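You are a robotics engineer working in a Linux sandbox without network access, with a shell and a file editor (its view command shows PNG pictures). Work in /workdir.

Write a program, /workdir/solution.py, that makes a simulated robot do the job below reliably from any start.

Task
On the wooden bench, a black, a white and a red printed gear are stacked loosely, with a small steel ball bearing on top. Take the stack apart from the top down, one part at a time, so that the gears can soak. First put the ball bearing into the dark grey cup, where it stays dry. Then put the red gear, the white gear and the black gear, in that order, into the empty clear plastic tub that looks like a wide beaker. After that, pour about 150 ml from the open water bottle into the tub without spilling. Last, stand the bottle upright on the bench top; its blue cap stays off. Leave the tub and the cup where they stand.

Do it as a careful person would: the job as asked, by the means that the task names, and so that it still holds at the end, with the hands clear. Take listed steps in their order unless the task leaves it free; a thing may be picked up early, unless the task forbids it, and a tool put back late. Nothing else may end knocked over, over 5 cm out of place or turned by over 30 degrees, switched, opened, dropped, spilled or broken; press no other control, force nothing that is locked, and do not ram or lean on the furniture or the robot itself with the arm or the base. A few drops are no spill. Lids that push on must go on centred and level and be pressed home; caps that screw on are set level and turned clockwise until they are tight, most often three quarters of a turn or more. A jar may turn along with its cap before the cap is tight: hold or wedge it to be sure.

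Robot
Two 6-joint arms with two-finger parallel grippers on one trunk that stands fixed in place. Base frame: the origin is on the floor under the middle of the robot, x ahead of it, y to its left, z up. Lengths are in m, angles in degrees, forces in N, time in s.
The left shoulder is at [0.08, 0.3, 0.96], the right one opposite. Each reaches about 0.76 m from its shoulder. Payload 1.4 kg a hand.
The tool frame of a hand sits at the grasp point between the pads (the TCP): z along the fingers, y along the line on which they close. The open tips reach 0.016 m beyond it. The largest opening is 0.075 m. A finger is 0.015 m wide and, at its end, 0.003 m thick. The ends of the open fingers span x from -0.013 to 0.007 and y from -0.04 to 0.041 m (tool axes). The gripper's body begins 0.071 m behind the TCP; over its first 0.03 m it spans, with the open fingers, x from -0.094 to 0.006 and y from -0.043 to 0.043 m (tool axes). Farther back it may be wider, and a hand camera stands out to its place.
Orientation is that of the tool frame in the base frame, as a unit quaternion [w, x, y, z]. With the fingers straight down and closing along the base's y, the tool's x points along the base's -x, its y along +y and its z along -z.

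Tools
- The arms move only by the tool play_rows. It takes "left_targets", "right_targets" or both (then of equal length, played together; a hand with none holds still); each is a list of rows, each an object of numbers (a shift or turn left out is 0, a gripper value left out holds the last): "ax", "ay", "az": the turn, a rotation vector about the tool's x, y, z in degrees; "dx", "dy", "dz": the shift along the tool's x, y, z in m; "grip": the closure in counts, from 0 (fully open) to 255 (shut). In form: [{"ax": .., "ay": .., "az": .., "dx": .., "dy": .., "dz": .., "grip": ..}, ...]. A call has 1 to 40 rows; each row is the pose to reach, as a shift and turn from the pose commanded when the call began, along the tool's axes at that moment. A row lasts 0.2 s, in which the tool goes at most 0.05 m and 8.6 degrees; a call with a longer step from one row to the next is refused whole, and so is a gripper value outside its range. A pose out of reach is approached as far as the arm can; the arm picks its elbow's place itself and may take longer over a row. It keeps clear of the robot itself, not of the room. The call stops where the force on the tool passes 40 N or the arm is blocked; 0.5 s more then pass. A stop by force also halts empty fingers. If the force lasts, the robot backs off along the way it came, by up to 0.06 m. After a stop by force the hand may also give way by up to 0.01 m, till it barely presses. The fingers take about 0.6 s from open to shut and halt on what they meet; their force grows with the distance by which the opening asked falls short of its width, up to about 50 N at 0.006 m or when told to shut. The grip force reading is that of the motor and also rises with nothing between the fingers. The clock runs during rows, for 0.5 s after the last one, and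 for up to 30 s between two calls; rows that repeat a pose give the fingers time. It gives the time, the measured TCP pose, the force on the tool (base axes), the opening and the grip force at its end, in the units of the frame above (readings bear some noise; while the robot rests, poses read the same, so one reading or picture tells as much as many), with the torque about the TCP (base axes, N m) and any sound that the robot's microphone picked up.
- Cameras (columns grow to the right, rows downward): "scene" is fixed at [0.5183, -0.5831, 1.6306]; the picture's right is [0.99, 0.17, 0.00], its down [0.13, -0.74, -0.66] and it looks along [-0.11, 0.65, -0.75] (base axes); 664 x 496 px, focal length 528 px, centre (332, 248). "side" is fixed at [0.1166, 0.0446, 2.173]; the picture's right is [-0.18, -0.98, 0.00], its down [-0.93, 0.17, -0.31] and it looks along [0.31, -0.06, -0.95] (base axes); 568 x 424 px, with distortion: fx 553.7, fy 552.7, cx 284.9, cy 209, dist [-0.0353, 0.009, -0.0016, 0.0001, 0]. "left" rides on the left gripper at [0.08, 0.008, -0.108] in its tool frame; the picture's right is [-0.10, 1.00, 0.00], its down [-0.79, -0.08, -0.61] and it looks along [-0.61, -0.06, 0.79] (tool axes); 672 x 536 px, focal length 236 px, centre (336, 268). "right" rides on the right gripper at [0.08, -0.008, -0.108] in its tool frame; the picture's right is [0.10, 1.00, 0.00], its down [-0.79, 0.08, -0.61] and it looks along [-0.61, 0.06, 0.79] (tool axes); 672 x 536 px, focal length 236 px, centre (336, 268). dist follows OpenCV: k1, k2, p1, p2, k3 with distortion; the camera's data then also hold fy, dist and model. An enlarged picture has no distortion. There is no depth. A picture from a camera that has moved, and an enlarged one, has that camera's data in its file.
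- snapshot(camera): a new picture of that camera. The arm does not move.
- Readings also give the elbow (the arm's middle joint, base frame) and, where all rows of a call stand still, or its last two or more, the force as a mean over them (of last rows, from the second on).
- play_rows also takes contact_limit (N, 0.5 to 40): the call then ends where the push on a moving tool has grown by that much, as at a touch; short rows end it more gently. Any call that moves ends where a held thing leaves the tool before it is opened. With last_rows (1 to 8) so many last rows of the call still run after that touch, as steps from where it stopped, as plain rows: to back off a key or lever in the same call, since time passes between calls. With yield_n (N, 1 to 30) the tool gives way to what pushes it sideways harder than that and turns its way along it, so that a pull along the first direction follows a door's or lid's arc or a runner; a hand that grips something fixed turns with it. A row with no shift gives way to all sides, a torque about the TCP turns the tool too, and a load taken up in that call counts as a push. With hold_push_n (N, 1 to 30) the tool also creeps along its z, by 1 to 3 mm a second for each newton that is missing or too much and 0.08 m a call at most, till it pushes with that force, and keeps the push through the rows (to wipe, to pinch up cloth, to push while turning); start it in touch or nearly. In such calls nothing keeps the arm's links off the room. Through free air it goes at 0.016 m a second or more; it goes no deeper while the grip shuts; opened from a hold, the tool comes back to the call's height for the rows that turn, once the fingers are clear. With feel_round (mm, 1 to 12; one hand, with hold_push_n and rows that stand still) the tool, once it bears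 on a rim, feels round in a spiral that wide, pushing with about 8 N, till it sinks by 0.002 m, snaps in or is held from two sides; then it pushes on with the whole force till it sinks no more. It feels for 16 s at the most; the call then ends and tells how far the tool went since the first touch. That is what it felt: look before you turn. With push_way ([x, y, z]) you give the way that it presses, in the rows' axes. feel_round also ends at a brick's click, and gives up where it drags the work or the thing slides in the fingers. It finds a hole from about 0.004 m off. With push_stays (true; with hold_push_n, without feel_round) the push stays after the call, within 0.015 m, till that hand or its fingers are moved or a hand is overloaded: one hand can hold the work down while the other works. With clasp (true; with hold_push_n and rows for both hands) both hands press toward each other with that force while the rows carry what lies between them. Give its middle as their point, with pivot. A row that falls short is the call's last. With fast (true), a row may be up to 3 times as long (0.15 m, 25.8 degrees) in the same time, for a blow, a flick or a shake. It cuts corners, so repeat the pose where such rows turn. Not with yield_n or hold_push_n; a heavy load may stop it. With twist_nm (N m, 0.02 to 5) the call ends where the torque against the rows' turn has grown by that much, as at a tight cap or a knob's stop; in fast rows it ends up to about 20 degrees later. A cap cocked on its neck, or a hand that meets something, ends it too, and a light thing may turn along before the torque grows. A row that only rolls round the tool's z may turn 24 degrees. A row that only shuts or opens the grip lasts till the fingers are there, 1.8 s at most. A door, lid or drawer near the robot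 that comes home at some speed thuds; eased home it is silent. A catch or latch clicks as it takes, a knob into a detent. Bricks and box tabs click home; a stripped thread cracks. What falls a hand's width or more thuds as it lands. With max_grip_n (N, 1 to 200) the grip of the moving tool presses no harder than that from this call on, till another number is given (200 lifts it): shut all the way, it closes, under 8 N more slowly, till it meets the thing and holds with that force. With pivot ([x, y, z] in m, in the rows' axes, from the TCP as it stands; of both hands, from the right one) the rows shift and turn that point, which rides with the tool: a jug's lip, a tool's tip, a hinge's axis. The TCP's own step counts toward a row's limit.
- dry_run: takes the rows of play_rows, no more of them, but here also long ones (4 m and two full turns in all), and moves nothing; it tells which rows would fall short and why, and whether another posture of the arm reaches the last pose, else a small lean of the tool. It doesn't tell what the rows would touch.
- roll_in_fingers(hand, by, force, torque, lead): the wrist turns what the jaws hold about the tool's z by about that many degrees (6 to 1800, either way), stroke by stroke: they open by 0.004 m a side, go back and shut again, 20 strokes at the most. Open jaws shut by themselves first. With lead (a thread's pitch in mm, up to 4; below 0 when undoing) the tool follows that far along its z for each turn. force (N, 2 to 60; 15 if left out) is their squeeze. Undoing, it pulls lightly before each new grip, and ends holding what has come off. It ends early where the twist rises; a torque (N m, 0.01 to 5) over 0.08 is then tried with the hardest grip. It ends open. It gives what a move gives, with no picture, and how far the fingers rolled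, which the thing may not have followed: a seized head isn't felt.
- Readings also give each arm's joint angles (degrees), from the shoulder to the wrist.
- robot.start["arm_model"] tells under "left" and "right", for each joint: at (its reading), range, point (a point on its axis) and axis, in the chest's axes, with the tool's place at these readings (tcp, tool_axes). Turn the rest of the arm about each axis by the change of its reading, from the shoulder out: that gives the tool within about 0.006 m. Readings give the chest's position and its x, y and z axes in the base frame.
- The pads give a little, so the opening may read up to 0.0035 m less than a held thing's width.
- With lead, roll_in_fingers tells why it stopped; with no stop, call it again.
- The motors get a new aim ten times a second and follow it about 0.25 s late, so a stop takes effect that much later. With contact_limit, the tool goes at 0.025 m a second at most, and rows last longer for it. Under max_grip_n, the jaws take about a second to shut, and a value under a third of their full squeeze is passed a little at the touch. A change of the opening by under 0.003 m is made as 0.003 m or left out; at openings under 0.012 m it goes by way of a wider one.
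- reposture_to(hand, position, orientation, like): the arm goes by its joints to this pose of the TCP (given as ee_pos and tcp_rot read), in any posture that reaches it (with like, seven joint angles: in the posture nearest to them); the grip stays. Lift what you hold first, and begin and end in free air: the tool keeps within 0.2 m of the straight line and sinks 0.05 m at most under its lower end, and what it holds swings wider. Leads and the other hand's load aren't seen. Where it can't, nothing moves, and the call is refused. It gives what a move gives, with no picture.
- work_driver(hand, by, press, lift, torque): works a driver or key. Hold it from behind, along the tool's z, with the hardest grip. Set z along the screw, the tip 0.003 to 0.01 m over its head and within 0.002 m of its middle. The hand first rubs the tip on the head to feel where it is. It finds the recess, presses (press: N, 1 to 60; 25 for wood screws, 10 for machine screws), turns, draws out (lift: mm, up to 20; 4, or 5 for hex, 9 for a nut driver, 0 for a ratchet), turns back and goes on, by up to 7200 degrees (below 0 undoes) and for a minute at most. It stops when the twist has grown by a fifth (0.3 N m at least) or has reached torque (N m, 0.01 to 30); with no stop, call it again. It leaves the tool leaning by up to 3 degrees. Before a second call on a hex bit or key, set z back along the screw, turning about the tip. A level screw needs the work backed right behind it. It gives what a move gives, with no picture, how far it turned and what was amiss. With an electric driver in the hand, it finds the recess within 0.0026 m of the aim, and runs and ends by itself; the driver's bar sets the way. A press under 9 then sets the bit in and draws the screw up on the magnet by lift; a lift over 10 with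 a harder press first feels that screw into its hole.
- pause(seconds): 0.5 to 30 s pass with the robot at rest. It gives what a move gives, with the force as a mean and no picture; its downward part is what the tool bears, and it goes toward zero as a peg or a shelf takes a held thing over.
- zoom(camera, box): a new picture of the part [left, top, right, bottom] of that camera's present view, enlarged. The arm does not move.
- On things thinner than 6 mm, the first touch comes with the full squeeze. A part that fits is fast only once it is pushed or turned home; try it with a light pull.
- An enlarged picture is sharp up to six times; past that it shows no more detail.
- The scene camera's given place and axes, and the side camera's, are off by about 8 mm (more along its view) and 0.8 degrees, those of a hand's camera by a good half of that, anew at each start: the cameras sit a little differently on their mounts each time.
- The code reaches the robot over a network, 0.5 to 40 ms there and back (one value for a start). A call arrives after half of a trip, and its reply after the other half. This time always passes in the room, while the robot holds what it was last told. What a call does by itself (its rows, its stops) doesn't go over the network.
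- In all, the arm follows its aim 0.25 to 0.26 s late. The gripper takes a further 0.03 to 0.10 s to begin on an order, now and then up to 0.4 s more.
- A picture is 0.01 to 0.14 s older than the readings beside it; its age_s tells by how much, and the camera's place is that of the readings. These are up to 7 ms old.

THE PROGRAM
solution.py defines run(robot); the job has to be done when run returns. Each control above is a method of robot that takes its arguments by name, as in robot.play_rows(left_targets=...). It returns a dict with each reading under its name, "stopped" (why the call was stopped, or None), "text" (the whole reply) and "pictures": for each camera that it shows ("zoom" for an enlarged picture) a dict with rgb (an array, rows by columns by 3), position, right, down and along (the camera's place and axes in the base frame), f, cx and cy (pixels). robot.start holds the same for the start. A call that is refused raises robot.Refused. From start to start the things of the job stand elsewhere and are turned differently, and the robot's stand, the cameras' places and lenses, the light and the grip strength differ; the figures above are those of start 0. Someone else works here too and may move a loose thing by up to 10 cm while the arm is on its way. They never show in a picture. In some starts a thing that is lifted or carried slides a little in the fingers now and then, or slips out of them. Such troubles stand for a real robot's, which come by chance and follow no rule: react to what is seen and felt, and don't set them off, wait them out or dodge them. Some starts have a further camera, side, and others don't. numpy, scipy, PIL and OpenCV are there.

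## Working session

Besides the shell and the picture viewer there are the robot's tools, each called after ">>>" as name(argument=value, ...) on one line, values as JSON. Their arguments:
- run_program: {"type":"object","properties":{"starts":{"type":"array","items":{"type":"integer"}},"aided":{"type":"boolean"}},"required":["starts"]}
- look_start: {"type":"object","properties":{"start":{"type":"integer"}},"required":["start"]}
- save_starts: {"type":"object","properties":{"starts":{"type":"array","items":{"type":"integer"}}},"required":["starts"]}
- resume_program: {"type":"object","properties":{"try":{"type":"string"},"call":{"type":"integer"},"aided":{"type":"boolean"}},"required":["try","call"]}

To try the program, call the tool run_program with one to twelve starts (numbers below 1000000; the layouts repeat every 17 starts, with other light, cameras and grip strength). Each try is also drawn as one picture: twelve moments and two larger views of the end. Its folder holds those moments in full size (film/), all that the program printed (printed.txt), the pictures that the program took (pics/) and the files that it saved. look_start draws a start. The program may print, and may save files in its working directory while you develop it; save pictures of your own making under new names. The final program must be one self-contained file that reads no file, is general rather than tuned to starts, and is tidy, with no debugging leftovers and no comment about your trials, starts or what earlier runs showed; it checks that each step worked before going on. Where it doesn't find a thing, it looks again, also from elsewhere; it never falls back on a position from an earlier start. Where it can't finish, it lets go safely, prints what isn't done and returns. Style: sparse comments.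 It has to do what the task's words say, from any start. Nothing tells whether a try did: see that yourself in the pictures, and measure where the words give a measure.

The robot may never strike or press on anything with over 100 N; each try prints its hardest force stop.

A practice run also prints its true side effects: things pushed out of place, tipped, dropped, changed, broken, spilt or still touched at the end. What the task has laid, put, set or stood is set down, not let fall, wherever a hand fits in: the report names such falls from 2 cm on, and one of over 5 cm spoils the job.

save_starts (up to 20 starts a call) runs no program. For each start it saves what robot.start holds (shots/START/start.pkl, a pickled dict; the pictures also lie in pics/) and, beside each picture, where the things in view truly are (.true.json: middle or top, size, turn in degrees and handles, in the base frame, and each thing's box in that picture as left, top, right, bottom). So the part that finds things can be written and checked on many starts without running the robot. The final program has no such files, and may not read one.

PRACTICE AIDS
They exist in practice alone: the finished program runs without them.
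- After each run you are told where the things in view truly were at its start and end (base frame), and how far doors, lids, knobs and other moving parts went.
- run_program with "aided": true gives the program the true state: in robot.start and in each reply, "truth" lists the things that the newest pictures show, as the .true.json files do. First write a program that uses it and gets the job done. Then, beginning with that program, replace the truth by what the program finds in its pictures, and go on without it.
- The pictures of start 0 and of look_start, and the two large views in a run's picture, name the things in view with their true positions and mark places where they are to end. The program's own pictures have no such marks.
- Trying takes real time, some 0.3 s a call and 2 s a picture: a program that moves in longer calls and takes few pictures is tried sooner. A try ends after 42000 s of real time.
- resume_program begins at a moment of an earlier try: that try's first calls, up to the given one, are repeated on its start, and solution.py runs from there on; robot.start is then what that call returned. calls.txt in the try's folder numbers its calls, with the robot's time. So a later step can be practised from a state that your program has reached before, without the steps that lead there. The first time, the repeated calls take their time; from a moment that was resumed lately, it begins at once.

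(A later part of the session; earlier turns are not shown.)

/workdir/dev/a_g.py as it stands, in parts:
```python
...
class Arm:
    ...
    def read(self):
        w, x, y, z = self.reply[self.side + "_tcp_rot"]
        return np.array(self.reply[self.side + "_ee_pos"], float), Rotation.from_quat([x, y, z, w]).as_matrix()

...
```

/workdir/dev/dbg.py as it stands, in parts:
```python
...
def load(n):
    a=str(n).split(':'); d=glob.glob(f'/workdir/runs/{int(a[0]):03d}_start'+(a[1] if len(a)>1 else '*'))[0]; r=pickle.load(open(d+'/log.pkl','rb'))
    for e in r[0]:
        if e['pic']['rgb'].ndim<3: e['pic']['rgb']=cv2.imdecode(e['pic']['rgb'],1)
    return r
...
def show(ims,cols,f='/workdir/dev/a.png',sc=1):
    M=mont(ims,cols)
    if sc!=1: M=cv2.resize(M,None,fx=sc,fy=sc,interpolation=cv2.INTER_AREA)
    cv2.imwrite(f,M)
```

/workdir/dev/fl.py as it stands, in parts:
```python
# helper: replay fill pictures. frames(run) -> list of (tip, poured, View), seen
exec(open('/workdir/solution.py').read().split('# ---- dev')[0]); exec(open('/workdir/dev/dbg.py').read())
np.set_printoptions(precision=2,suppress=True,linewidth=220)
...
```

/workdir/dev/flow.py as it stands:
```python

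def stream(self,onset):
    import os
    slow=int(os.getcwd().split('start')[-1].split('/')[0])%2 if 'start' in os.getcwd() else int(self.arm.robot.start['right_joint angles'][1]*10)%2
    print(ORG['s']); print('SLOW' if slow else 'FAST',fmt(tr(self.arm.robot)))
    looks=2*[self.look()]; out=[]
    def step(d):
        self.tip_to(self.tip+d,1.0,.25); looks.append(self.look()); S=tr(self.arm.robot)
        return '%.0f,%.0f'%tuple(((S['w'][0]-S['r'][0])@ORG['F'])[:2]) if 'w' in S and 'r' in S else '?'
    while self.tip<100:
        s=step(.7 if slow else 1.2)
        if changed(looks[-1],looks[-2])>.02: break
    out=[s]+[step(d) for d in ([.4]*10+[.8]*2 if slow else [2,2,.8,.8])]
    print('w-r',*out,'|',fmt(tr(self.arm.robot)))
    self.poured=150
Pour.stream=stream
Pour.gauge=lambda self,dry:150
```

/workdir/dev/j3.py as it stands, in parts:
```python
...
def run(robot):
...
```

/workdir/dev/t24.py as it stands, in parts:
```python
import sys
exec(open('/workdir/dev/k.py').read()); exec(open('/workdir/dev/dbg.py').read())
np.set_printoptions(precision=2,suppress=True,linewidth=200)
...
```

>>> run_program(starts=[258,259,260,261,262,263,264,265,266,267,268,269], aided=true)

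```text
start 258: the program ran to its end; ended at 364 s after 244 calls; force stops 0; side effects: none; picture: runs/042_start258/film.png
truly, at the start (base frame, m): ball bearing middle [0.54, 0.07, 0.907], turned -90.0 degrees; grey bead cup middle [0.58, 0.168, 0.888], turned 17.0 degrees; red printed gear middle [0.54, 0.07, 0.894], turned -90.0 degrees; clear soak tub middle [0.472, -0.036, 0.888], turned 179.0 degrees; white printed gear middle [0.54, 0.07, 0.874], turned -90.0 degrees; black printed gear middle [0.54, 0.07, 0.857], turned -90.0 degrees; distilled water bottle middle [0.534, -0.18, 0.944], turned -135.0 degrees; finishing bench top top [0.68, 0.21, 0.85], turned -90.0 degrees; lid middle [0.6, -0.28, 0.858], turned -90.0 degrees; support scrap middle [0.695, 0.223, 0.86], turned -97.0 degrees; grey printed cover plate middle [0.73, -0.295, 0.86], turned 0.0 degrees; sponge middle [0.73, 0.34, 0.866]; yellow scrap tray middle [0.725, 0.215, 0.87], turned 0.0 degrees; support scrap middle [0.725, 0.215, 0.86], turned -88.0 degrees; pliers middle [0.718, -0.452, 0.858], turned -82.0 degrees; sanding block middle [0.74, -0.19, 0.865], turned -5.0 degrees
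truly, at the end (base frame, m): ball bearing middle [0.578, 0.166, 0.857], turned -63.0 degrees; grey bead cup middle [0.579, 0.169, 0.888], turned 19.0 degrees; red printed gear middle [0.48, -0.048, 0.864], turned -105.0 degrees; clear soak tub middle [0.471, -0.034, 0.888], turned 177.0 degrees; white printed gear middle [0.465, -0.021, 0.875], turned -115.0 degrees; black printed gear middle [0.463, -0.022, 0.895], turned -144.0 degrees; distilled water bottle middle [0.536, -0.177, 0.944], turned -135.0 degrees; finishing bench top top [0.68, 0.21, 0.85], turned -90.0 degrees; lid middle [0.6, -0.28, 0.858], turned -90.0 degrees
truly, parts that move: dryer dial turns from -35 (shut) to 35 (open) degrees: -35 at the start, -35 to -35 on the way, -35 at the end; brass insert of the white block slides from 0 (shut) to 6 (open) mm: 0 at the start, 0 to 0 on the way, 0 at the end; brass insert of the green block slides from 0 (shut) to 6 (open) mm: 0 at the start, 0 to 0 on the way, 0 at the end; brass insert of the grey block slides from 0 (shut) to 6 (open) mm: 0 at the start, 0 to 0 on the way, 0 at the end; insert press switch turns from -35 (shut) to 35 (open) degrees: -35 at the start, -35 to -35 on the way, -35 at the end
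[74/131] [t30 r12,-1,32 48.7]r12,-1,14 [t32 w13,1,39/2 56.9]w-11,9,29/18 [t25 b-11,8,51/1 64.5]b-13,6,45/30 
[74/132] FAST  t-2,1,38 r17,-4,14 w-13,8,26/30 b-13,6,45/30
[82/147] w-r -30,11 -30,11 -29,12 -28,12 -28,12 |  t-2,1,38 r16,-6,14 w-13,7,25/30 b-14,5,45/30
[82/148] gauge: dry fit 0.49 top 83.2 est 150 read 150
[85/159] Done, with about 150 ml poured.
[85/159] cpu 16 clock 364

start 259: the program ran to its end; ended at 369 s after 291 calls; force stops 0; side effects: none; picture: runs/042_start259/film.png
truly, at the start (base frame, m): ball bearing middle [0.59, 0.02, 0.907], turned -90.0 degrees; grey bead cup middle [0.555, 0.173, 0.888], turned 23.0 degrees; red printed gear middle [0.59, 0.02, 0.894], turned -90.0 degrees; clear soak tub middle [0.566, -0.102, 0.888], turned -158.0 degrees; white printed gear middle [0.59, 0.02, 0.874], turned -90.0 degrees; black printed gear middle [0.59, 0.02, 0.857], turned -90.0 degrees; distilled water bottle middle [0.575, -0.241, 0.944], turned -128.0 degrees; finishing bench top top [0.73, 0.16, 0.85], turned -90.0 degrees; lid middle [0.65, -0.33, 0.858], turned -90.0 degrees; support scrap middle [0.745, 0.173, 0.86], turned -97.0 degrees; tools drawer middle [0.673, 0.41, 0.652], slid to 0.0 (shut 0.0, open 0.38); sponge middle [0.78, 0.29, 0.866]; grey printed cover plate middle [0.78, -0.345, 0.86], turned 0.0 degrees; sanding block middle [0.79, -0.24, 0.865], turned -5.0 degrees; yellow scrap tray middle [0.775, 0.165, 0.87], turned 0.0 degrees; support scrap middle [0.775, 0.165, 0.86], turned -88.0 degrees
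truly, at the end (base frame, m): ball bearing middle [0.557, 0.176, 0.857], turned -84.0 degrees; grey bead cup middle [0.554, 0.175, 0.888], turned 23.0 degrees; red printed gear middle [0.578, -0.094, 0.867], turned -100.0 degrees; clear soak tub middle [0.566, -0.106, 0.888], turned -158.0 degrees; white printed gear middle [0.557, -0.115, 0.877], turned -56.0 degrees; black printed gear middle [0.553, -0.115, 0.895], turned -67.0 degrees; distilled water bottle middle [0.582, -0.236, 0.944], turned -127.0 degrees; finishing bench top top [0.73, 0.16, 0.85], turned -90.0 degrees; lid middle [0.65, -0.33, 0.858], turned -90.0 degrees
truly, parts that move: tools drawer slides from 0 (shut) to 380 (open) mm: 0 at the start, 0 to 0 on the way, 0 at the end; brass insert of the white block slides from 0 (shut) to 6 (open) mm: 0 at the start, 0 to 0 on the way, 0 at the end; brass insert of the green block slides from 0 (shut) to 6 (open) mm: 0 at the start, 0 to 0 on the way, 0 at the end; brass insert of the grey block slides from 0 (shut) to 6 (open) mm: 0 at the start, 0 to 0 on the way, 0 at the end; insert press switch turns from -35 (shut) to 35 (open) degrees: -35 at the start, -35 to -35 on the way, -35 at the end; dryer dial turns from -35 (shut) to 35 (open) degrees: -35 at the start, -35 to -35 on the way, -35 at the end
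[74/127] [t42 r12,-0,39 48.6]r16,5,14 [t39 w13,3,42/10 57.1]w11,1,34 [t44 b11,1,53/1 64.9]b11,2,51 
[74/128] SLOW  t1,-1,38 r13,5,14 w11,1,34 b11,2,51
[99/177] w-r -2,-3 -2,-3 -2,-3 -29,-12 -29,-12 -29,-12 -29,-12 -29,-12 -29,-12 -29,-12 -29,-12 -29,-12 -29,-12 |  t-1,-4,38 r16,7,14 w-13,-5,26/30 b-13,-1,46/26
[99/178] gauge: dry fit 0.48 top 88.0 est 150 read 150
[102/189] Done, with about 150 ml poured.
[102/189] cpu 18 clock 369

start 260: the program ran to its end; ended at 349 s after 248 calls; force stops 0; side effects: none; picture: runs/042_start260/film.png
truly, at the start (base frame, m): ball bearing middle [0.49, -0.03, 0.907], turned -90.0 degrees; grey bead cup middle [0.46, 0.067, 0.888], turned -38.0 degrees; red printed gear middle [0.49, -0.03, 0.894], turned -90.0 degrees; clear soak tub middle [0.413, -0.16, 0.888], turned -159.0 degrees; white printed gear middle [0.49, -0.03, 0.874], turned -90.0 degrees; black printed gear middle [0.49, -0.03, 0.857], turned -90.0 degrees; distilled water bottle middle [0.57, -0.224, 0.944], turned 12.0 degrees; finishing bench top top [0.63, 0.11, 0.85], turned -90.0 degrees; lid middle [0.55, -0.38, 0.858], turned -90.0 degrees; sanding block middle [0.69, -0.29, 0.865], turned -5.0 degrees; sponge middle [0.68, 0.24, 0.866]; grey printed cover plate middle [0.68, -0.395, 0.86], turned 0.0 degrees; grey printed block middle [0.675, -0.18, 0.857], turned -90.0 degrees; tools drawer middle [0.573, 0.36, 0.652], slid to 0.0 (shut 0.0, open 0.38); support scrap middle [0.645, 0.123, 0.86], turned -97.0 degrees; kitchen scale tare button middle [0.664, 0.475, 0.869], slid to -0.0 (shut 0.0, open 0.002)
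truly, at the end (base frame, m): ball bearing middle [0.448, 0.046, 0.865], turned 7.0 degrees; grey bead cup middle [0.458, 0.065, 0.888], turned -32.0 degrees; red printed gear middle [0.426, -0.152, 0.864], turned -114.0 degrees; clear soak tub middle [0.415, -0.153, 0.888], turned -164.0 degrees; white printed gear middle [0.422, -0.151, 0.884], turned -109.0 degrees; black printed gear middle [0.424, -0.156, 0.901], turned 164.0 degrees; distilled water bottle middle [0.576, -0.228, 0.944], turned 17.0 degrees; finishing bench top top [0.63, 0.11, 0.85], turned -90.0 degrees; lid middle [0.55, -0.38, 0.858], turned -90.0 degrees; kitchen scale tare button middle [0.664, 0.475, 0.869], slid to -0.0 (shut 0.0, open 0.002); grey printed cover plate middle [0.68, -0.395, 0.86], turned 0.0 degrees; pliers middle [0.668, -0.552, 0.858], turned -82.0 degrees; sanding block middle [0.69, -0.29, 0.865], turned -5.0 degrees
truly, parts that move: tools drawer slides from 0 (shut) to 380 (open) mm: 0 at the start, 0 to 0 on the way, 0 at the end; kitchen scale tare button slides from 0 (shut) to 2 (open) mm: -0 at the start, -0 to -0 on the way, -0 at the end; brass insert of the white block slides from 0 (shut) to 6 (open) mm: 0 at the start, 0 to 0 on the way, 0 at the end; brass insert of the green block slides from 0 (shut) to 6 (open) mm: 0 at the start, 0 to 0 on the way, 0 at the end; brass insert of the grey block slides from 0 (shut) to 6 (open) mm: 0 at the start, 0 to 0 on the way, 0 at the end; insert press switch turns from -35 (shut) to 35 (open) degrees: -35 at the start, -35 to -35 on the way, -35 at the end
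[74/122] [t29 r12,1,27 49.4]r10,0,14 [t29 w12,-0,45/7 57.0]w12,3,34 [t37 b10,4,57/5 65.0]b12,-1,51 
[74/123] FAST  t3,6,38 r11,-0,14 w12,4,34 b12,-1,51
[86/146] w-r 1,4 1,4 -4,2 -4,2 -4,2 |  t3,7,38 r11,-1,14 w7,1,34 b8,-5,51
[86/147] gauge: dry fit 0.41 top 88.0 est 150 read 150
[89/159] Done, with about 150 ml poured.
[89/159] cpu 18 clock 349

start 261: the program ran to its end; ended at 386 s after 294 calls; force stops 0; side effects: none; picture: runs/042_start261/film.png
truly, at the start (base frame, m): ball bearing middle [0.54, 0.07, 0.907], turned -90.0 degrees; grey bead cup middle [0.475, 0.27, 0.888], turned -101.0 degrees; red printed gear middle [0.54, 0.07, 0.894], turned -90.0 degrees; clear soak tub middle [0.52, -0.068, 0.888], turned -7.0 degrees; white printed gear middle [0.54, 0.07, 0.874], turned -90.0 degrees; black printed gear middle [0.54, 0.07, 0.857], turned -90.0 degrees; distilled water bottle middle [0.655, -0.074, 0.944], turned -163.0 degrees; finishing bench top top [0.68, 0.21, 0.85], turned -90.0 degrees; lid middle [0.6, -0.28, 0.858], turned -90.0 degrees; grey printed cover plate middle [0.73, -0.295, 0.86], turned 0.0 degrees; pliers middle [0.718, -0.452, 0.858], turned -82.0 degrees; sanding block middle [0.74, -0.19, 0.865], turned -5.0 degrees; grey printed block middle [0.725, -0.08, 0.857], turned -90.0 degrees; support scrap middle [0.695, 0.223, 0.86], turned -97.0 degrees; dryer dial middle [0.794, -0.45, 0.887], turned to -35.0 degrees (shut -35.0, open 35.0); tools drawer middle [0.623, 0.46, 0.652], slid to 0.0 (shut 0.0, open 0.38)
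truly, at the end (base frame, m): ball bearing middle [0.472, 0.265, 0.857], turned -61.0 degrees; grey bead cup middle [0.474, 0.268, 0.888], turned -101.0 degrees; red printed gear middle [0.526, -0.077, 0.864], turned -101.0 degrees; clear soak tub middle [0.512, -0.068, 0.888], turned -7.0 degrees; white printed gear middle [0.498, -0.062, 0.876], turned -118.0 degrees; black printed gear middle [0.498, -0.061, 0.895], turned -124.0 degrees; distilled water bottle middle [0.653, -0.073, 0.944], turned -165.0 degrees; finishing bench top top [0.68, 0.21, 0.85], turned -90.0 degrees; lid middle [0.6, -0.28, 0.858], turned -90.0 degrees
truly, parts that move: dryer dial turns from -35 (shut) to 35 (open) degrees: -35 at the start, -35 to -35 on the way, -35 at the end; tools drawer slides from 0 (shut) to 380 (open) mm: 0 at the start, 0 to 0 on the way, 0 at the end; brass insert of the white block slides from 0 (shut) to 6 (open) mm: 0 at the start, 0 to 0 on the way, 0 at the end; brass insert of the green block slides from 0 (shut) to 6 (open) mm: 0 at the start, 0 to 0 on the way, 0 at the end; brass insert of the grey block slides from 0 (shut) to 6 (open) mm: 0 at the start, 0 to 0 on the way, 0 at the end; insert press switch turns from -35 (shut) to 35 (open) degrees: -35 at the start, -35 to -35 on the way, -35 at the end; insert press handle slides from 0 (shut) to 60 (open) mm: -0 at the start, -0 to -0 on the way, -0 at the end
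[74/127] [t39 r19,1,33/1 48.8]r13,-1,14 [t36 w13,1,38/3 56.8]w13,-1,34 [t39 b10,-2,51 64.2]b9,0,51 
[74/128] SLOW  t-2,-4,38 r12,-1,14 w14,-1,34 b9,0,51
[100/179] w-r 2,0 -1,0 -1,0 -1,1 -1,1 -31,-4 -31,-4 -31,-4 -31,-4 -31,-4 -31,-4 -31,-4 -31,-4 |  t-4,-4,38 r17,1,14 w-15,-3,26/30 b-15,-3,45/30
[100/180] gauge: dry fit 0.37 top 88.7 est 150 read 150
[103/191] Done, with about 150 ml poured.
[103/191] cpu 18 clock 385

start 262: the program ran to its end; ended at 383 s after 246 calls; force stops 0; side effects: none; picture: runs/042_start262/film.png
truly, at the start (base frame, m): ball bearing middle [0.54, 0.07, 0.907], turned -90.0 degrees; grey bead cup middle [0.531, 0.166, 0.888], turned 168.0 degrees; red printed gear middle [0.54, 0.07, 0.894], turned -90.0 degrees; clear soak tub middle [0.484, -0.174, 0.888], turned 68.0 degrees; white printed gear middle [0.54, 0.07, 0.874], turned -90.0 degrees; black printed gear middle [0.54, 0.07, 0.857], turned -90.0 degrees; distilled water bottle middle [0.634, -0.096, 0.944], turned 115.0 degrees; finishing bench top top [0.68, 0.21, 0.85], turned -90.0 degrees; lid middle [0.6, -0.28, 0.858], turned -90.0 degrees; support scrap middle [0.695, 0.223, 0.86], turned -97.0 degrees; grey printed cover plate middle [0.73, -0.295, 0.86], turned 0.0 degrees; sponge middle [0.73, 0.34, 0.866]; yellow scrap tray middle [0.725, 0.215, 0.87], turned 0.0 degrees; support scrap middle [0.725, 0.215, 0.86], turned -88.0 degrees; pliers middle [0.718, -0.452, 0.858], turned -82.0 degrees; sanding block middle [0.74, -0.19, 0.865], turned -5.0 degrees
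truly, at the end (base frame, m): ball bearing middle [0.541, 0.164, 0.857], turned -118.0 degrees; grey bead cup middle [0.531, 0.166, 0.888], turned 168.0 degrees; red printed gear middle [0.442, -0.184, 0.875], turned -77.0 degrees; clear soak tub middle [0.466, -0.179, 0.888], turned 57.0 degrees; white printed gear middle [0.478, -0.18, 0.864], turned 158.0 degrees; black printed gear middle [0.477, -0.174, 0.884], turned -178.0 degrees; distilled water bottle middle [0.635, -0.091, 0.944], turned 132.0 degrees; finishing bench top top [0.68, 0.21, 0.85], turned -90.0 degrees; lid middle [0.6, -0.28, 0.858], turned -90.0 degrees
truly, parts that move: dryer dial turns from -35 (shut) to 35 (open) degrees: -35 at the start, -35 to -35 on the way, -35 at the end; brass insert of the white block slides from 0 (shut) to 6 (open) mm: 0 at the start, 0 to 0 on the way, 0 at the end; brass insert of the green block slides from 0 (shut) to 6 (open) mm: 0 at the start, 0 to 0 on the way, 0 at the end; brass insert of the grey block slides from 0 (shut) to 6 (open) mm: 0 at the start, 0 to 0 on the way, 0 at the end; insert press switch turns from -35 (shut) to 35 (open) degrees: -35 at the start, -35 to -35 on the way, -35 at the end
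[74/129] [t37 r14,1,34/1 49.0]r4,-8,14 [t32 w8,-13,37/4 57.2]w6,-13,34 [t37 b9,-10,56/3 65.5]b9,-9,51 
[74/130] FAST  t1,1,38 r3,-8,14 w6,-14,34 b9,-9,51
[83/147] w-r 4,-5 4,-5 37,-4 36,7 36,1 |  t-7,1,38 r-24,1,25/90 w13,2,17/6 b12,1,36/11
[83/148] gauge: dry fit 0.43 top 84.4 est 150 read 150
[86/160] Done, with about 150 ml poured.
[86/160] cpu 18 clock 383

start 263: the program ran to its end; ended at 336 s after 243 calls; force stops 0; side effects: spilled 4 ml or g; something was spilt; picture: runs/042_start263/film.png
truly, at the start (base frame, m): ball bearing middle [0.54, -0.03, 0.907], turned -90.0 degrees; grey bead cup middle [0.595, 0.106, 0.888], turned 78.0 degrees; red printed gear middle [0.54, -0.03, 0.894], turned -90.0 degrees; clear soak tub middle [0.509, -0.17, 0.888], turned 165.0 degrees; white printed gear middle [0.54, -0.03, 0.874], turned -90.0 degrees; black printed gear middle [0.54, -0.03, 0.857], turned -90.0 degrees; distilled water bottle middle [0.498, -0.311, 0.944], turned -46.0 degrees; finishing bench top top [0.68, 0.11, 0.85], turned -90.0 degrees; lid middle [0.6, -0.38, 0.858], turned -90.0 degrees; tools drawer middle [0.623, 0.36, 0.652], slid to 0.0 (shut 0.0, open 0.38); sponge middle [0.73, 0.24, 0.866]; support scrap middle [0.695, 0.123, 0.86], turned -97.0 degrees; kitchen scale tare button middle [0.714, 0.475, 0.869], slid to -0.0 (shut 0.0, open 0.002); yellow scrap tray middle [0.725, 0.115, 0.87], turned 0.0 degrees; support scrap middle [0.725, 0.115, 0.86], turned -88.0 degrees; support scrap middle [0.755, 0.107, 0.86], turned -79.0 degrees
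truly, at the end (base frame, m): ball bearing middle [0.603, 0.102, 0.865], turned -111.0 degrees; grey bead cup middle [0.593, 0.107, 0.888], turned 77.0 degrees; red printed gear middle [0.513, -0.166, 0.864], turned -100.0 degrees; clear soak tub middle [0.51, -0.174, 0.888], turned 166.0 degrees; white printed gear middle [0.526, -0.171, 0.883], turned -103.0 degrees; black printed gear middle [0.513, -0.188, 0.897], turned -93.0 degrees; distilled water bottle middle [0.504, -0.312, 0.944], turned -47.0 degrees; finishing bench top top [0.68, 0.11, 0.85], turned -90.0 degrees; lid middle [0.6, -0.38, 0.858], turned -90.0 degrees
truly, parts that move: tools drawer slides from 0 (shut) to 380 (open) mm: 0 at the start, 0 to 0 on the way, 0 at the end; kitchen scale tare button slides from 0 (shut) to 2 (open) mm: -0 at the start, -0 to -0 on the way, -0 at the end; brass insert of the white block slides from 0 (shut) to 6 (open) mm: 0 at the start, 0 to 0 on the way, 0 at the end; brass insert of the green block slides from 0 (shut) to 6 (open) mm: 0 at the start, 0 to 0 on the way, 0 at the end; brass insert of the grey block slides from 0 (shut) to 6 (open) mm: 0 at the start, 0 to 0 on the way, 0 at the end; insert press switch turns from -35 (shut) to 35 (open) degrees: -35 at the start, -35 to -35 on the way, -35 at the end
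[72/114] [t28 r11,-1,28 48.5]r10,1,14 [t34 w14,1,36/1 56.0]w14,1,34 [t37 b13,-2,51/1 65.0]b13,-2,51 
[72/115] SLOW  t-0,-3,38 r10,1,14 w14,1,34 b13,-2,51
[86/142] w-r 4,1 4,1 4,1 4,1 4,1 4,1 4,1 4,1 4,1 4,1 4,1 4,1 4,1 |  t-0,-3,38 r10,1,14 w14,1,34 b13,-2,51
[86/143] gauge: dry fit 0.49 top 80.3 est 150 read 150
[89/154] Done, with about 150 ml poured.
[89/154] cpu 17 clock 336

start 264: the program ran to its end; ended at 389 s after 264 calls; force stops 0; side effects: none; picture: runs/042_start264/film.png
truly, at the start (base frame, m): ball bearing middle [0.49, 0.02, 0.907], turned -90.0 degrees; grey bead cup middle [0.42, 0.231, 0.888], turned -157.0 degrees; red printed gear middle [0.49, 0.02, 0.894], turned -90.0 degrees; clear soak tub middle [0.526, -0.099, 0.888], turned 5.0 degrees; white printed gear middle [0.49, 0.02, 0.874], turned -90.0 degrees; black printed gear middle [0.49, 0.02, 0.857], turned -90.0 degrees; distilled water bottle middle [0.452, -0.261, 0.944], turned -19.0 degrees; finishing bench top top [0.63, 0.16, 0.85], turned -90.0 degrees; lid middle [0.55, -0.33, 0.858], turned -90.0 degrees; grey printed cover plate middle [0.68, -0.345, 0.86], turned 0.0 degrees; sanding block middle [0.69, -0.24, 0.865], turned -5.0 degrees; grey printed block middle [0.675, -0.13, 0.857], turned -90.0 degrees; pliers middle [0.668, -0.502, 0.858], turned -82.0 degrees; green printed block middle [0.665, -0.05, 0.857], turned -90.0 degrees; dryer dial middle [0.744, -0.5, 0.887], turned to -35.0 degrees (shut -35.0, open 35.0); filament dryer plug middle [0.847, -0.34, 0.925], turned -90.0 degrees
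truly, at the end (base frame, m): ball bearing middle [0.418, 0.235, 0.857], turned -71.0 degrees; grey bead cup middle [0.419, 0.234, 0.888], turned -158.0 degrees; red printed gear middle [0.54, -0.114, 0.87], turned -101.0 degrees; clear soak tub middle [0.531, -0.101, 0.888], turned 4.0 degrees; white printed gear middle [0.529, -0.086, 0.876], turned -107.0 degrees; black printed gear middle [0.521, -0.089, 0.896], turned -112.0 degrees; distilled water bottle middle [0.454, -0.259, 0.944], turned -19.0 degrees; finishing bench top top [0.63, 0.16, 0.85], turned -90.0 degrees; lid middle [0.55, -0.33, 0.858], turned -90.0 degrees; white filament offcut middle [0.635, -0.41, 0.851], turned -110.0 degrees; pliers middle [0.668, -0.502, 0.858], turned -82.0 degrees; kitchen scale tare button middle [0.664, 0.525, 0.869], slid to -0.0 (shut 0.0, open 0.002); grey printed cover plate middle [0.68, -0.345, 0.86], turned 0.0 degrees; sponge middle [0.68, 0.29, 0.866]; support scrap middle [0.645, 0.173, 0.86], turned -97.0 degrees
truly, parts that move: dryer dial turns from -35 (shut) to 35 (open) degrees: -35 at the start, -35 to -35 on the way, -35 at the end; kitchen scale tare button slides from 0 (shut) to 2 (open) mm: -0 at the start, -0 to -0 on the way, -0 at the end; brass insert of the white block slides from 0 (shut) to 6 (open) mm: 0 at the start, 0 to 0 on the way, 0 at the end; insert press switch turns from -35 (shut) to 35 (open) degrees: -35 at the start, -35 to -35 on the way, -35 at the end; brass insert of the grey block slides from 0 (shut) to 6 (open) mm: 0 at the start, 0 to 0 on the way, 0 at the end; brass insert of the green block slides from 0 (shut) to 6 (open) mm: 0 at the start, 0 to 0 on the way, 0 at the end
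[74/136] [t28 r10,0,24 48.8]r11,-1,14 [t31 w12,-2,40/3 56.8]w9,-2,34 [t37 b13,-2,51/1 65.2]b13,-2,51 
[74/137] FAST  t3,-4,38 r11,-1,14 w9,-2,34 b13,-2,51
[87/162] w-r -2,-0 -2,-0 -3,30 -3,30 -3,30 |  t4,-3,38 r5,-15,20/16 w2,15,26/34 b-6,14,46/36
[87/163] gauge: dry fit 0.49 top 89.2 est 150 read 150
[90/174] Done, with about 150 ml poured.
[90/174] cpu 17 clock 389

start 265: the program ran to its end; ended at 374 s after 288 calls; force stops 0; side effects: none; picture: runs/042_start265/film.png
truly, at the start (base frame, m): ball bearing middle [0.54, 0.02, 0.907], turned -90.0 degrees; grey bead cup middle [0.461, 0.251, 0.888], turned 148.0 degrees; red printed gear middle [0.54, 0.02, 0.894], turned -90.0 degrees; clear soak tub middle [0.557, -0.101, 0.888], turned 45.0 degrees; white printed gear middle [0.54, 0.02, 0.874], turned -90.0 degrees; black printed gear middle [0.54, 0.02, 0.857], turned -90.0 degrees; distilled water bottle middle [0.49, -0.294, 0.944], turned -76.0 degrees; finishing bench top top [0.68, 0.16, 0.85], turned -90.0 degrees; lid middle [0.6, -0.33, 0.858], turned -90.0 degrees; tools drawer middle [0.623, 0.41, 0.652], slid to 0.0 (shut 0.0, open 0.38); support scrap middle [0.695, 0.173, 0.86], turned -97.0 degrees; sponge middle [0.73, 0.29, 0.866]; grey printed cover plate middle [0.73, -0.345, 0.86], turned 0.0 degrees; sanding block middle [0.74, -0.24, 0.865], turned -5.0 degrees; yellow scrap tray middle [0.725, 0.165, 0.87], turned 0.0 degrees; support scrap middle [0.725, 0.165, 0.86], turned -88.0 degrees
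truly, at the end (base frame, m): ball bearing middle [0.471, 0.252, 0.857], turned -68.0 degrees; grey bead cup middle [0.462, 0.251, 0.888], turned 150.0 degrees; red printed gear middle [0.569, -0.104, 0.865], turned -73.0 degrees; clear soak tub middle [0.553, -0.103, 0.888], turned 45.0 degrees; white printed gear middle [0.538, -0.102, 0.876], turned -98.0 degrees; black printed gear middle [0.538, -0.102, 0.895], turned -69.0 degrees; distilled water bottle middle [0.494, -0.292, 0.944], turned -75.0 degrees; finishing bench top top [0.68, 0.16, 0.85], turned -90.0 degrees; lid middle [0.6, -0.33, 0.858], turned -90.0 degrees
truly, parts that move: tools drawer slides from 0 (shut) to 380 (open) mm: 0 at the start, 0 to 0 on the way, 0 at the end; brass insert of the white block slides from 0 (shut) to 6 (open) mm: 0 at the start, 0 to 0 on the way, 0 at the end; brass insert of the green block slides from 0 (shut) to 6 (open) mm: 0 at the start, 0 to 0 on the way, 0 at the end; brass insert of the grey block slides from 0 (shut) to 6 (open) mm: 0 at the start, 0 to 0 on the way, 0 at the end; kitchen scale tare button slides from 0 (shut) to 2 (open) mm: -0 at the start, -0 to -0 on the way, -0 at the end; insert press switch turns from -35 (shut) to 35 (open) degrees: -35 at the start, -35 to -35 on the way, -35 at the end
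[72/125] [t38 r10,0,33 48.6]r14,-8,14 [t33 w13,-5,35/4 56.5]w12,-5,34 [t38 b9,-6,55 65.2]b9,-1,51 
[72/126] SLOW  t-5,-2,38 r14,-6,14 w12,-4,34 b9,-1,51
[97/175] w-r -1,2 -1,2 -3,2 -3,2 -3,2 -3,2 -3,2 -3,2 -3,2 -3,2 -3,2 -3,2 -3,2 |  t-5,-2,38 r14,-6,14 w11,-3,34 b7,-1,51
[97/176] gauge: dry fit 0.49 top 88.0 est 150 read 150
[100/188] Done, with about 150 ml poured.
[100/188] cpu 18 clock 374

start 266: the program ran to its end; ended at 397 s after 272 calls; force stops 0; side effects: none; picture: runs/042_start266/film.png
truly, at the start (base frame, m): ball bearing middle [0.49, 0.02, 0.907], turned -90.0 degrees; grey bead cup middle [0.443, 0.147, 0.888], turned 87.0 degrees; red printed gear middle [0.49, 0.02, 0.894], turned -90.0 degrees; clear soak tub middle [0.437, -0.21, 0.888], turned 78.0 degrees; white printed gear middle [0.49, 0.02, 0.874], turned -90.0 degrees; black printed gear middle [0.49, 0.02, 0.857], turned -90.0 degrees; distilled water bottle middle [0.521, -0.091, 0.944], turned -5.0 degrees; finishing bench top top [0.63, 0.16, 0.85], turned -90.0 degrees; lid middle [0.55, -0.33, 0.858], turned -90.0 degrees; support scrap middle [0.645, 0.173, 0.86], turned -97.0 degrees; sponge middle [0.68, 0.29, 0.866]; yellow scrap tray middle [0.675, 0.165, 0.87], turned 0.0 degrees; support scrap middle [0.675, 0.165, 0.86], turned -88.0 degrees; tools drawer middle [0.573, 0.41, 0.652], slid to 0.0 (shut 0.0, open 0.38); support scrap middle [0.705, 0.157, 0.86], turned -79.0 degrees; kitchen scale tare button middle [0.664, 0.525, 0.869], slid to -0.0 (shut 0.0, open 0.002)
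truly, at the end (base frame, m): ball bearing middle [0.458, 0.152, 0.857], turned -29.0 degrees; grey bead cup middle [0.443, 0.146, 0.888], turned 87.0 degrees; red printed gear middle [0.451, -0.209, 0.864], turned -117.0 degrees; clear soak tub middle [0.442, -0.21, 0.888], turned 77.0 degrees; white printed gear middle [0.454, -0.209, 0.884], turned -118.0 degrees; black printed gear middle [0.453, -0.209, 0.901], turned -113.0 degrees; distilled water bottle middle [0.524, -0.089, 0.944], turned -4.0 degrees; finishing bench top top [0.63, 0.16, 0.85], turned -90.0 degrees; lid middle [0.55, -0.33, 0.858], turned -90.0 degrees; pliers middle [0.668, -0.502, 0.858], turned -82.0 degrees; kitchen scale tare button middle [0.664, 0.525, 0.869], slid to -0.0 (shut 0.0, open 0.002); grey printed cover plate middle [0.68, -0.345, 0.86], turned 0.0 degrees; sponge middle [0.68, 0.29, 0.866]
truly, parts that move: tools drawer slides from 0 (shut) to 380 (open) mm: 0 at the start, 0 to 0 on the way, 0 at the end; kitchen scale tare button slides from 0 (shut) to 2 (open) mm: -0 at the start, -0 to -0 on the way, -0 at the end; brass insert of the grey block slides from 0 (shut) to 6 (open) mm: 0 at the start, 0 to 0 on the way, 0 at the end; brass insert of the green block slides from 0 (shut) to 6 (open) mm: 0 at the start, 0 to 0 on the way, 0 at the end; brass insert of the white block slides from 0 (shut) to 6 (open) mm: 0 at the start, 0 to 0 on the way, 0 at the end
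[14/8] the bearing isn't where it was expected
[90/137] [t30 r13,-1,25/1 48.8]r9,-0,14 [t31 w13,-2,36/2 57.0]w12,1,34 [t37 b13,0,51/1 64.9]b13,-1,51 
[90/138] FAST  t4,-1,38 r9,-0,14 w13,-1,34 b13,-1,51
[100/157] w-r 4,-0 4,-0 3,-0 3,-0 3,-0 |  t4,-1,38 r9,-0,14 w12,-0,34 b11,-0,51
[100/158] gauge: dry fit 0.40 top 85.6 est 150 read 150
[103/169] Done, with about 150 ml poured.
[103/169] cpu 22 clock 397

start 267: the program ran to its end; ended at 384 s after 282 calls; force stops 0; side effects: none; picture: runs/042_start267/film.png
truly, at the start (base frame, m): ball bearing middle [0.59, 0.07, 0.907], turned -90.0 degrees; grey bead cup middle [0.507, 0.167, 0.888], turned 96.0 degrees; red printed gear middle [0.59, 0.07, 0.894], turned -90.0 degrees; clear soak tub middle [0.499, -0.088, 0.888], turned 96.0 degrees; white printed gear middle [0.59, 0.07, 0.874], turned -90.0 degrees; black printed gear middle [0.59, 0.07, 0.857], turned -90.0 degrees; distilled water bottle middle [0.553, -0.288, 0.944], turned 23.0 degrees; finishing bench top top [0.73, 0.21, 0.85], turned -90.0 degrees; lid middle [0.65, -0.28, 0.858], turned -90.0 degrees; support scrap middle [0.745, 0.223, 0.86], turned -97.0 degrees; sponge middle [0.78, 0.34, 0.866]; yellow scrap tray middle [0.775, 0.215, 0.87], turned 0.0 degrees; support scrap middle [0.775, 0.215, 0.86], turned -88.0 degrees; tools drawer middle [0.673, 0.46, 0.652], slid to 0.0 (shut 0.0, open 0.38); support scrap middle [0.805, 0.207, 0.86], turned -79.0 degrees; white printed block middle [0.77, 0.08, 0.857], turned -90.0 degrees
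truly, at the end (base frame, m): ball bearing middle [0.506, 0.168, 0.857], turned -91.0 degrees; grey bead cup middle [0.507, 0.169, 0.888], turned 98.0 degrees; red printed gear middle [0.502, -0.102, 0.87], turned -117.0 degrees; clear soak tub middle [0.499, -0.085, 0.888], turned 96.0 degrees; white printed gear middle [0.505, -0.072, 0.878], turned -150.0 degrees; black printed gear middle [0.486, -0.073, 0.894], turned -147.0 degrees; distilled water bottle middle [0.57, -0.29, 0.944], turned 19.0 degrees; finishing bench top top [0.73, 0.21, 0.85], turned -90.0 degrees; lid middle [0.65, -0.28, 0.858], turned -90.0 degrees
truly, parts that move: tools drawer slides from 0 (shut) to 380 (open) mm: 0 at the start, 0 to 0 on the way, 0 at the end; brass insert of the white block slides from 0 (shut) to 6 (open) mm: 0 at the start, 0 to 0 on the way, 0 at the end; brass insert of the green block slides from 0 (shut) to 6 (open) mm: 0 at the start, 0 to 0 on the way, 0 at the end; brass insert of the grey block slides from 0 (shut) to 6 (open) mm: 0 at the start, 0 to 0 on the way, 0 at the end; insert press switch turns from -35 (shut) to 35 (open) degrees: -35 at the start, -35 to -35 on the way, -35 at the end; dryer dial turns from -35 (shut) to 35 (open) degrees: -35 at the start, -35 to -35 on the way, -35 at the end
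[72/134] [t36 r13,-0,33/1 49.3]r14,1,14 [t34 w13,-0,40/10 56.8]w12,3,34 [t35 b10,2,51/7 65.0]b11,2,51 
[72/135] SLOW  t-1,-1,38 r14,-1,14 w15,1,34 b11,2,51
[92/174] w-r 1,2 1,2 1,2 -1,2 -3,3 -3,3 -18,24 -18,24 -18,24 -18,24 -18,24 -18,24 -18,24 |  t-2,2,38 r14,-11,20/17 w-4,14,28/40 b-18,0,44/42
[92/175] gauge: dry fit 0.47 top 84.5 est 150 read 150
[95/187] Done, with about 150 ml poured.
[95/187] cpu 18 clock 384

start 268: the program ran to its end; ended at 410 s after 268 calls; force stops 0; side effects: none; picture: runs/042_start268/film.png
truly, at the start (base frame, m): ball bearing middle [0.59, 0.02, 0.907], turned -90.0 degrees; grey bead cup middle [0.631, 0.141, 0.888], turned -103.0 degrees; red printed gear middle [0.59, 0.02, 0.894], turned -90.0 degrees; clear soak tub middle [0.499, -0.09, 0.888], turned 7.0 degrees; white printed gear middle [0.59, 0.02, 0.874], turned -90.0 degrees; black printed gear middle [0.59, 0.02, 0.857], turned -90.0 degrees; distilled water bottle middle [0.664, -0.187, 0.944], turned 133.0 degrees; finishing bench top top [0.73, 0.16, 0.85], turned -90.0 degrees; lid middle [0.65, -0.33, 0.858], turned -90.0 degrees; support scrap middle [0.745, 0.173, 0.86], turned -97.0 degrees; tools drawer middle [0.673, 0.41, 0.652], slid to 0.0 (shut 0.0, open 0.38); sponge middle [0.78, 0.29, 0.866]; grey printed cover plate middle [0.78, -0.345, 0.86], turned 0.0 degrees; sanding block middle [0.79, -0.24, 0.865], turned -5.0 degrees; yellow scrap tray middle [0.775, 0.165, 0.87], turned 0.0 degrees; support scrap middle [0.775, 0.165, 0.86], turned -88.0 degrees
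truly, at the end (base frame, m): ball bearing middle [0.613, 0.133, 0.865], turned 2.0 degrees; grey bead cup middle [0.627, 0.143, 0.888], turned -107.0 degrees; red printed gear middle [0.53, -0.098, 0.875], turned -126.0 degrees; clear soak tub middle [0.51, -0.085, 0.888], turned -3.0 degrees; white printed gear middle [0.504, -0.074, 0.864], turned -145.0 degrees; black printed gear middle [0.499, -0.08, 0.884], turned -113.0 degrees; distilled water bottle middle [0.666, -0.186, 0.944], turned 143.0 degrees; finishing bench top top [0.73, 0.16, 0.85], turned -90.0 degrees; lid middle [0.65, -0.33, 0.858], turned -90.0 degrees
truly, parts that move: tools drawer slides from 0 (shut) to 380 (open) mm: 0 at the start, 0 to 0 on the way, 0 at the end; brass insert of the green block slides from 0 (shut) to 6 (open) mm: 0 at the start, 0 to 0 on the way, 0 at the end; brass insert of the white block slides from 0 (shut) to 6 (open) mm: 0 at the start, 0 to 0 on the way, 0 at the end; brass insert of the grey block slides from 0 (shut) to 6 (open) mm: 0 at the start, 0 to 0 on the way, 0 at the end; insert press switch turns from -35 (shut) to 35 (open) degrees: -35 at the start, -35 to -35 on the way, -35 at the end
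[72/145] [t37 r11,1,37/1 48.8]r10,3,14 [t36 w10,5,36/3 57.0]w9,3,34 [t39 b11,2,52/2 65.0]b12,4,51 
[72/146] FAST  t-2,2,38 r11,2,14 w10,3,34 b12,4,51
[84/169] w-r -1,0 -1,0 -37,-2 -37,-4 -36,-6 |  t-2,5,38 r24,4,26/92 w-12,-2,15/1 b-13,-1,35/13
[84/170] gauge: dry fit 0.45 top 88.0 est 150 read 150
[87/181] Done, with about 150 ml poured.
[87/181] cpu 17 clock 410

start 269: the program ran to its end; ended at 360 s after 263 calls; force stops 0; side effects: none; picture: runs/042_start269/film.png
truly, at the start (base frame, m): ball bearing middle [0.59, 0.02, 0.907], turned -90.0 degrees; grey bead cup middle [0.506, 0.149, 0.888], turned -52.0 degrees; red printed gear middle [0.59, 0.02, 0.894], turned -90.0 degrees; clear soak tub middle [0.629, -0.094, 0.888], turned -122.0 degrees; white printed gear middle [0.59, 0.02, 0.874], turned -90.0 degrees; black printed gear middle [0.59, 0.02, 0.857], turned -90.0 degrees; distilled water bottle middle [0.591, -0.259, 0.944], turned -107.0 degrees; finishing bench top top [0.73, 0.16, 0.85], turned -90.0 degrees; lid middle [0.65, -0.33, 0.858], turned -90.0 degrees; support scrap middle [0.745, 0.173, 0.86], turned -97.0 degrees; tools drawer middle [0.673, 0.41, 0.652], slid to 0.0 (shut 0.0, open 0.38); sponge middle [0.78, 0.29, 0.866]; grey printed cover plate middle [0.78, -0.345, 0.86], turned 0.0 degrees; sanding block middle [0.79, -0.24, 0.865], turned -5.0 degrees; yellow scrap tray middle [0.775, 0.165, 0.87], turned 0.0 degrees; support scrap middle [0.775, 0.165, 0.86], turned -88.0 degrees
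truly, at the end (base frame, m): ball bearing middle [0.506, 0.15, 0.857], turned -84.0 degrees; grey bead cup middle [0.504, 0.151, 0.888], turned -55.0 degrees; red printed gear middle [0.628, -0.125, 0.875], turned -171.0 degrees; clear soak tub middle [0.624, -0.1, 0.888], turned -117.0 degrees; white printed gear middle [0.629, -0.089, 0.865], turned -105.0 degrees; black printed gear middle [0.612, -0.091, 0.888], turned -78.0 degrees; distilled water bottle middle [0.592, -0.26, 0.944], turned -107.0 degrees; finishing bench top top [0.73, 0.16, 0.85], turned -90.0 degrees; lid middle [0.65, -0.33, 0.858], turned -90.0 degrees
truly, parts that move: tools drawer slides from 0 (shut) to 380 (open) mm: 0 at the start, 0 to 0 on the way, 0 at the end; brass insert of the green block slides from 0 (shut) to 6 (open) mm: 0 at the start, 0 to 0 on the way, 0 at the end; brass insert of the white block slides from 0 (shut) to 6 (open) mm: 0 at the start, 0 to 0 on the way, 0 at the end; brass insert of the grey block slides from 0 (shut) to 6 (open) mm: 0 at the start, 0 to 0 on the way, 0 at the end; insert press switch turns from -35 (shut) to 35 (open) degrees: -35 at the start, -35 to -35 on the way, -35 at the end
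[72/125] [t40 r11,-1,35 49.0]r13,0,14 [t38 w15,-1,37/3 57.1]w14,1,34 [t40 b10,-1,51/1 65.1]b10,-0,51 
[72/126] SLOW  t-3,-3,38 r13,1,14 w14,1,34 b10,-0,51
[89/159] w-r 1,-0 1,-0 1,-0 1,-0 0,0 0,0 0,0 0,0 0,0 0,0 0,0 0,0 -1,-2 |  t-3,-3,38 r14,2,14/1 w14,-0,35/3 b9,-1,52/5
[89/160] gauge: dry fit 0.38 top 82.4 est 150 read 150
[92/171] Done, with about 150 ml poured.
[92/171] cpu 18 clock 360
```

```bash
cd /workdir/dev; cat fl.py t56.py; cat > fq.py <<'EOF'
# fq.py cols run:start[/a-b] ... : fill frames from hook logs
import sys
exec(open('/workdir/dev/k.py').read()); exec(open('/workdir/dev/dbg.py').read())
cols=int(sys.argv[1]); ims=[]
for a in sys.argv[2:]:
    run,*r=a.split('/'); L,M,S=load(run); F=S['fill']
    idx=range(*map(int,r[0].split('-'))) if r else np.linspace(0,len(F)-1,cols).round().astype(int)
    for i in idx:
        if i>=len(F): ims.append(ims[-1]*0); continue
        im=L[F[i][0]]['pic']['rgb'][::-1,::-1,::-1]; im=np.clip(255*(im/255.)**.75,0,255).astype(np.uint8)[0:500,110:560]
        im=cv2.resize(im,None,fx=1600/cols/450,fy=1600/cols/450,interpolation=cv2.INTER_AREA); cv2.putText(im,'%s %d/%d %.1f'%(run[-3:],i,len(F),F[i][1]),(3,14),0,.45,(0,255,255),1); ims.append(im)
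show(ims,cols)
EOF
python fq.py 8 42:263/1-17 42:265/11-27 42:269/4-20
```

```text
# helper: replay fill pictures. frames(run) -> list of (tip, poured, View), seen
exec(open('/workdir/solution.py').read().split('# ---- dev')[0]); exec(open('/workdir/dev/dbg.py').read())
np.set_printoptions(precision=2,suppress=True,linewidth=220)
def frames(run):
    L,M,S=load(run); F=S.get('fill') or []
    return [(f[1],f[2],View(L[f[0]]['pic']),L[f[0]]['read']) for f in F],S.get('pour')
class Fake:
    def __init__(s,v): s.v=v
    def look(s,*a): return s.v
def lookof(v,seen):
    p=Pour.__new__(Pour); p.watcher=Fake(v); p.seen=seen; return Pour.look(p)
def picture(v,text=''):
    im=np.clip(255*(v.rgb[...,::-1]/255.)**.8,0,255).astype(np.uint8)
    if v.axes[1,2]>0: im=im[::-1,::-1]
    im=im[:,90:-90].copy(); cv2.putText(im,text,(3,24),0,.8,(0,255,255),2); return im
RUNS=['29:230','29:231','29:229','29:217']+['30:%d'%s for s in range(219,226)]
# t56.py run -> bench round the tub after the pour (top) and its difference to before (below)
import sys
exec(open('fl.py').read()); ims=[];dif=[]
for d in sorted(glob.glob('/workdir/runs/%03d_start*'%int(sys.argv[1]))):
    s=d.split('start')[1]; L=load(sys.argv[1]+':'+s)[0]; P=[e['pic']['rgb'] for e in L if e['tag'].startswith('dev_spill')]
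    if len(P)<2 or not any(e['tag'].startswith('fill') for e in L): continue
    a,b=(np.log(smooth(p,1.5)+8) for p in (P[0],P[-1])); x=b-a; x-=np.median(x,(0,1))
    im=np.clip(128+500*x[...,::-1],0,255).astype(np.uint8); cv2.putText(im,s,(3,30),0,1,(0,255,255),2); ims.append(im)
show(ims,4,sc=.6)
```

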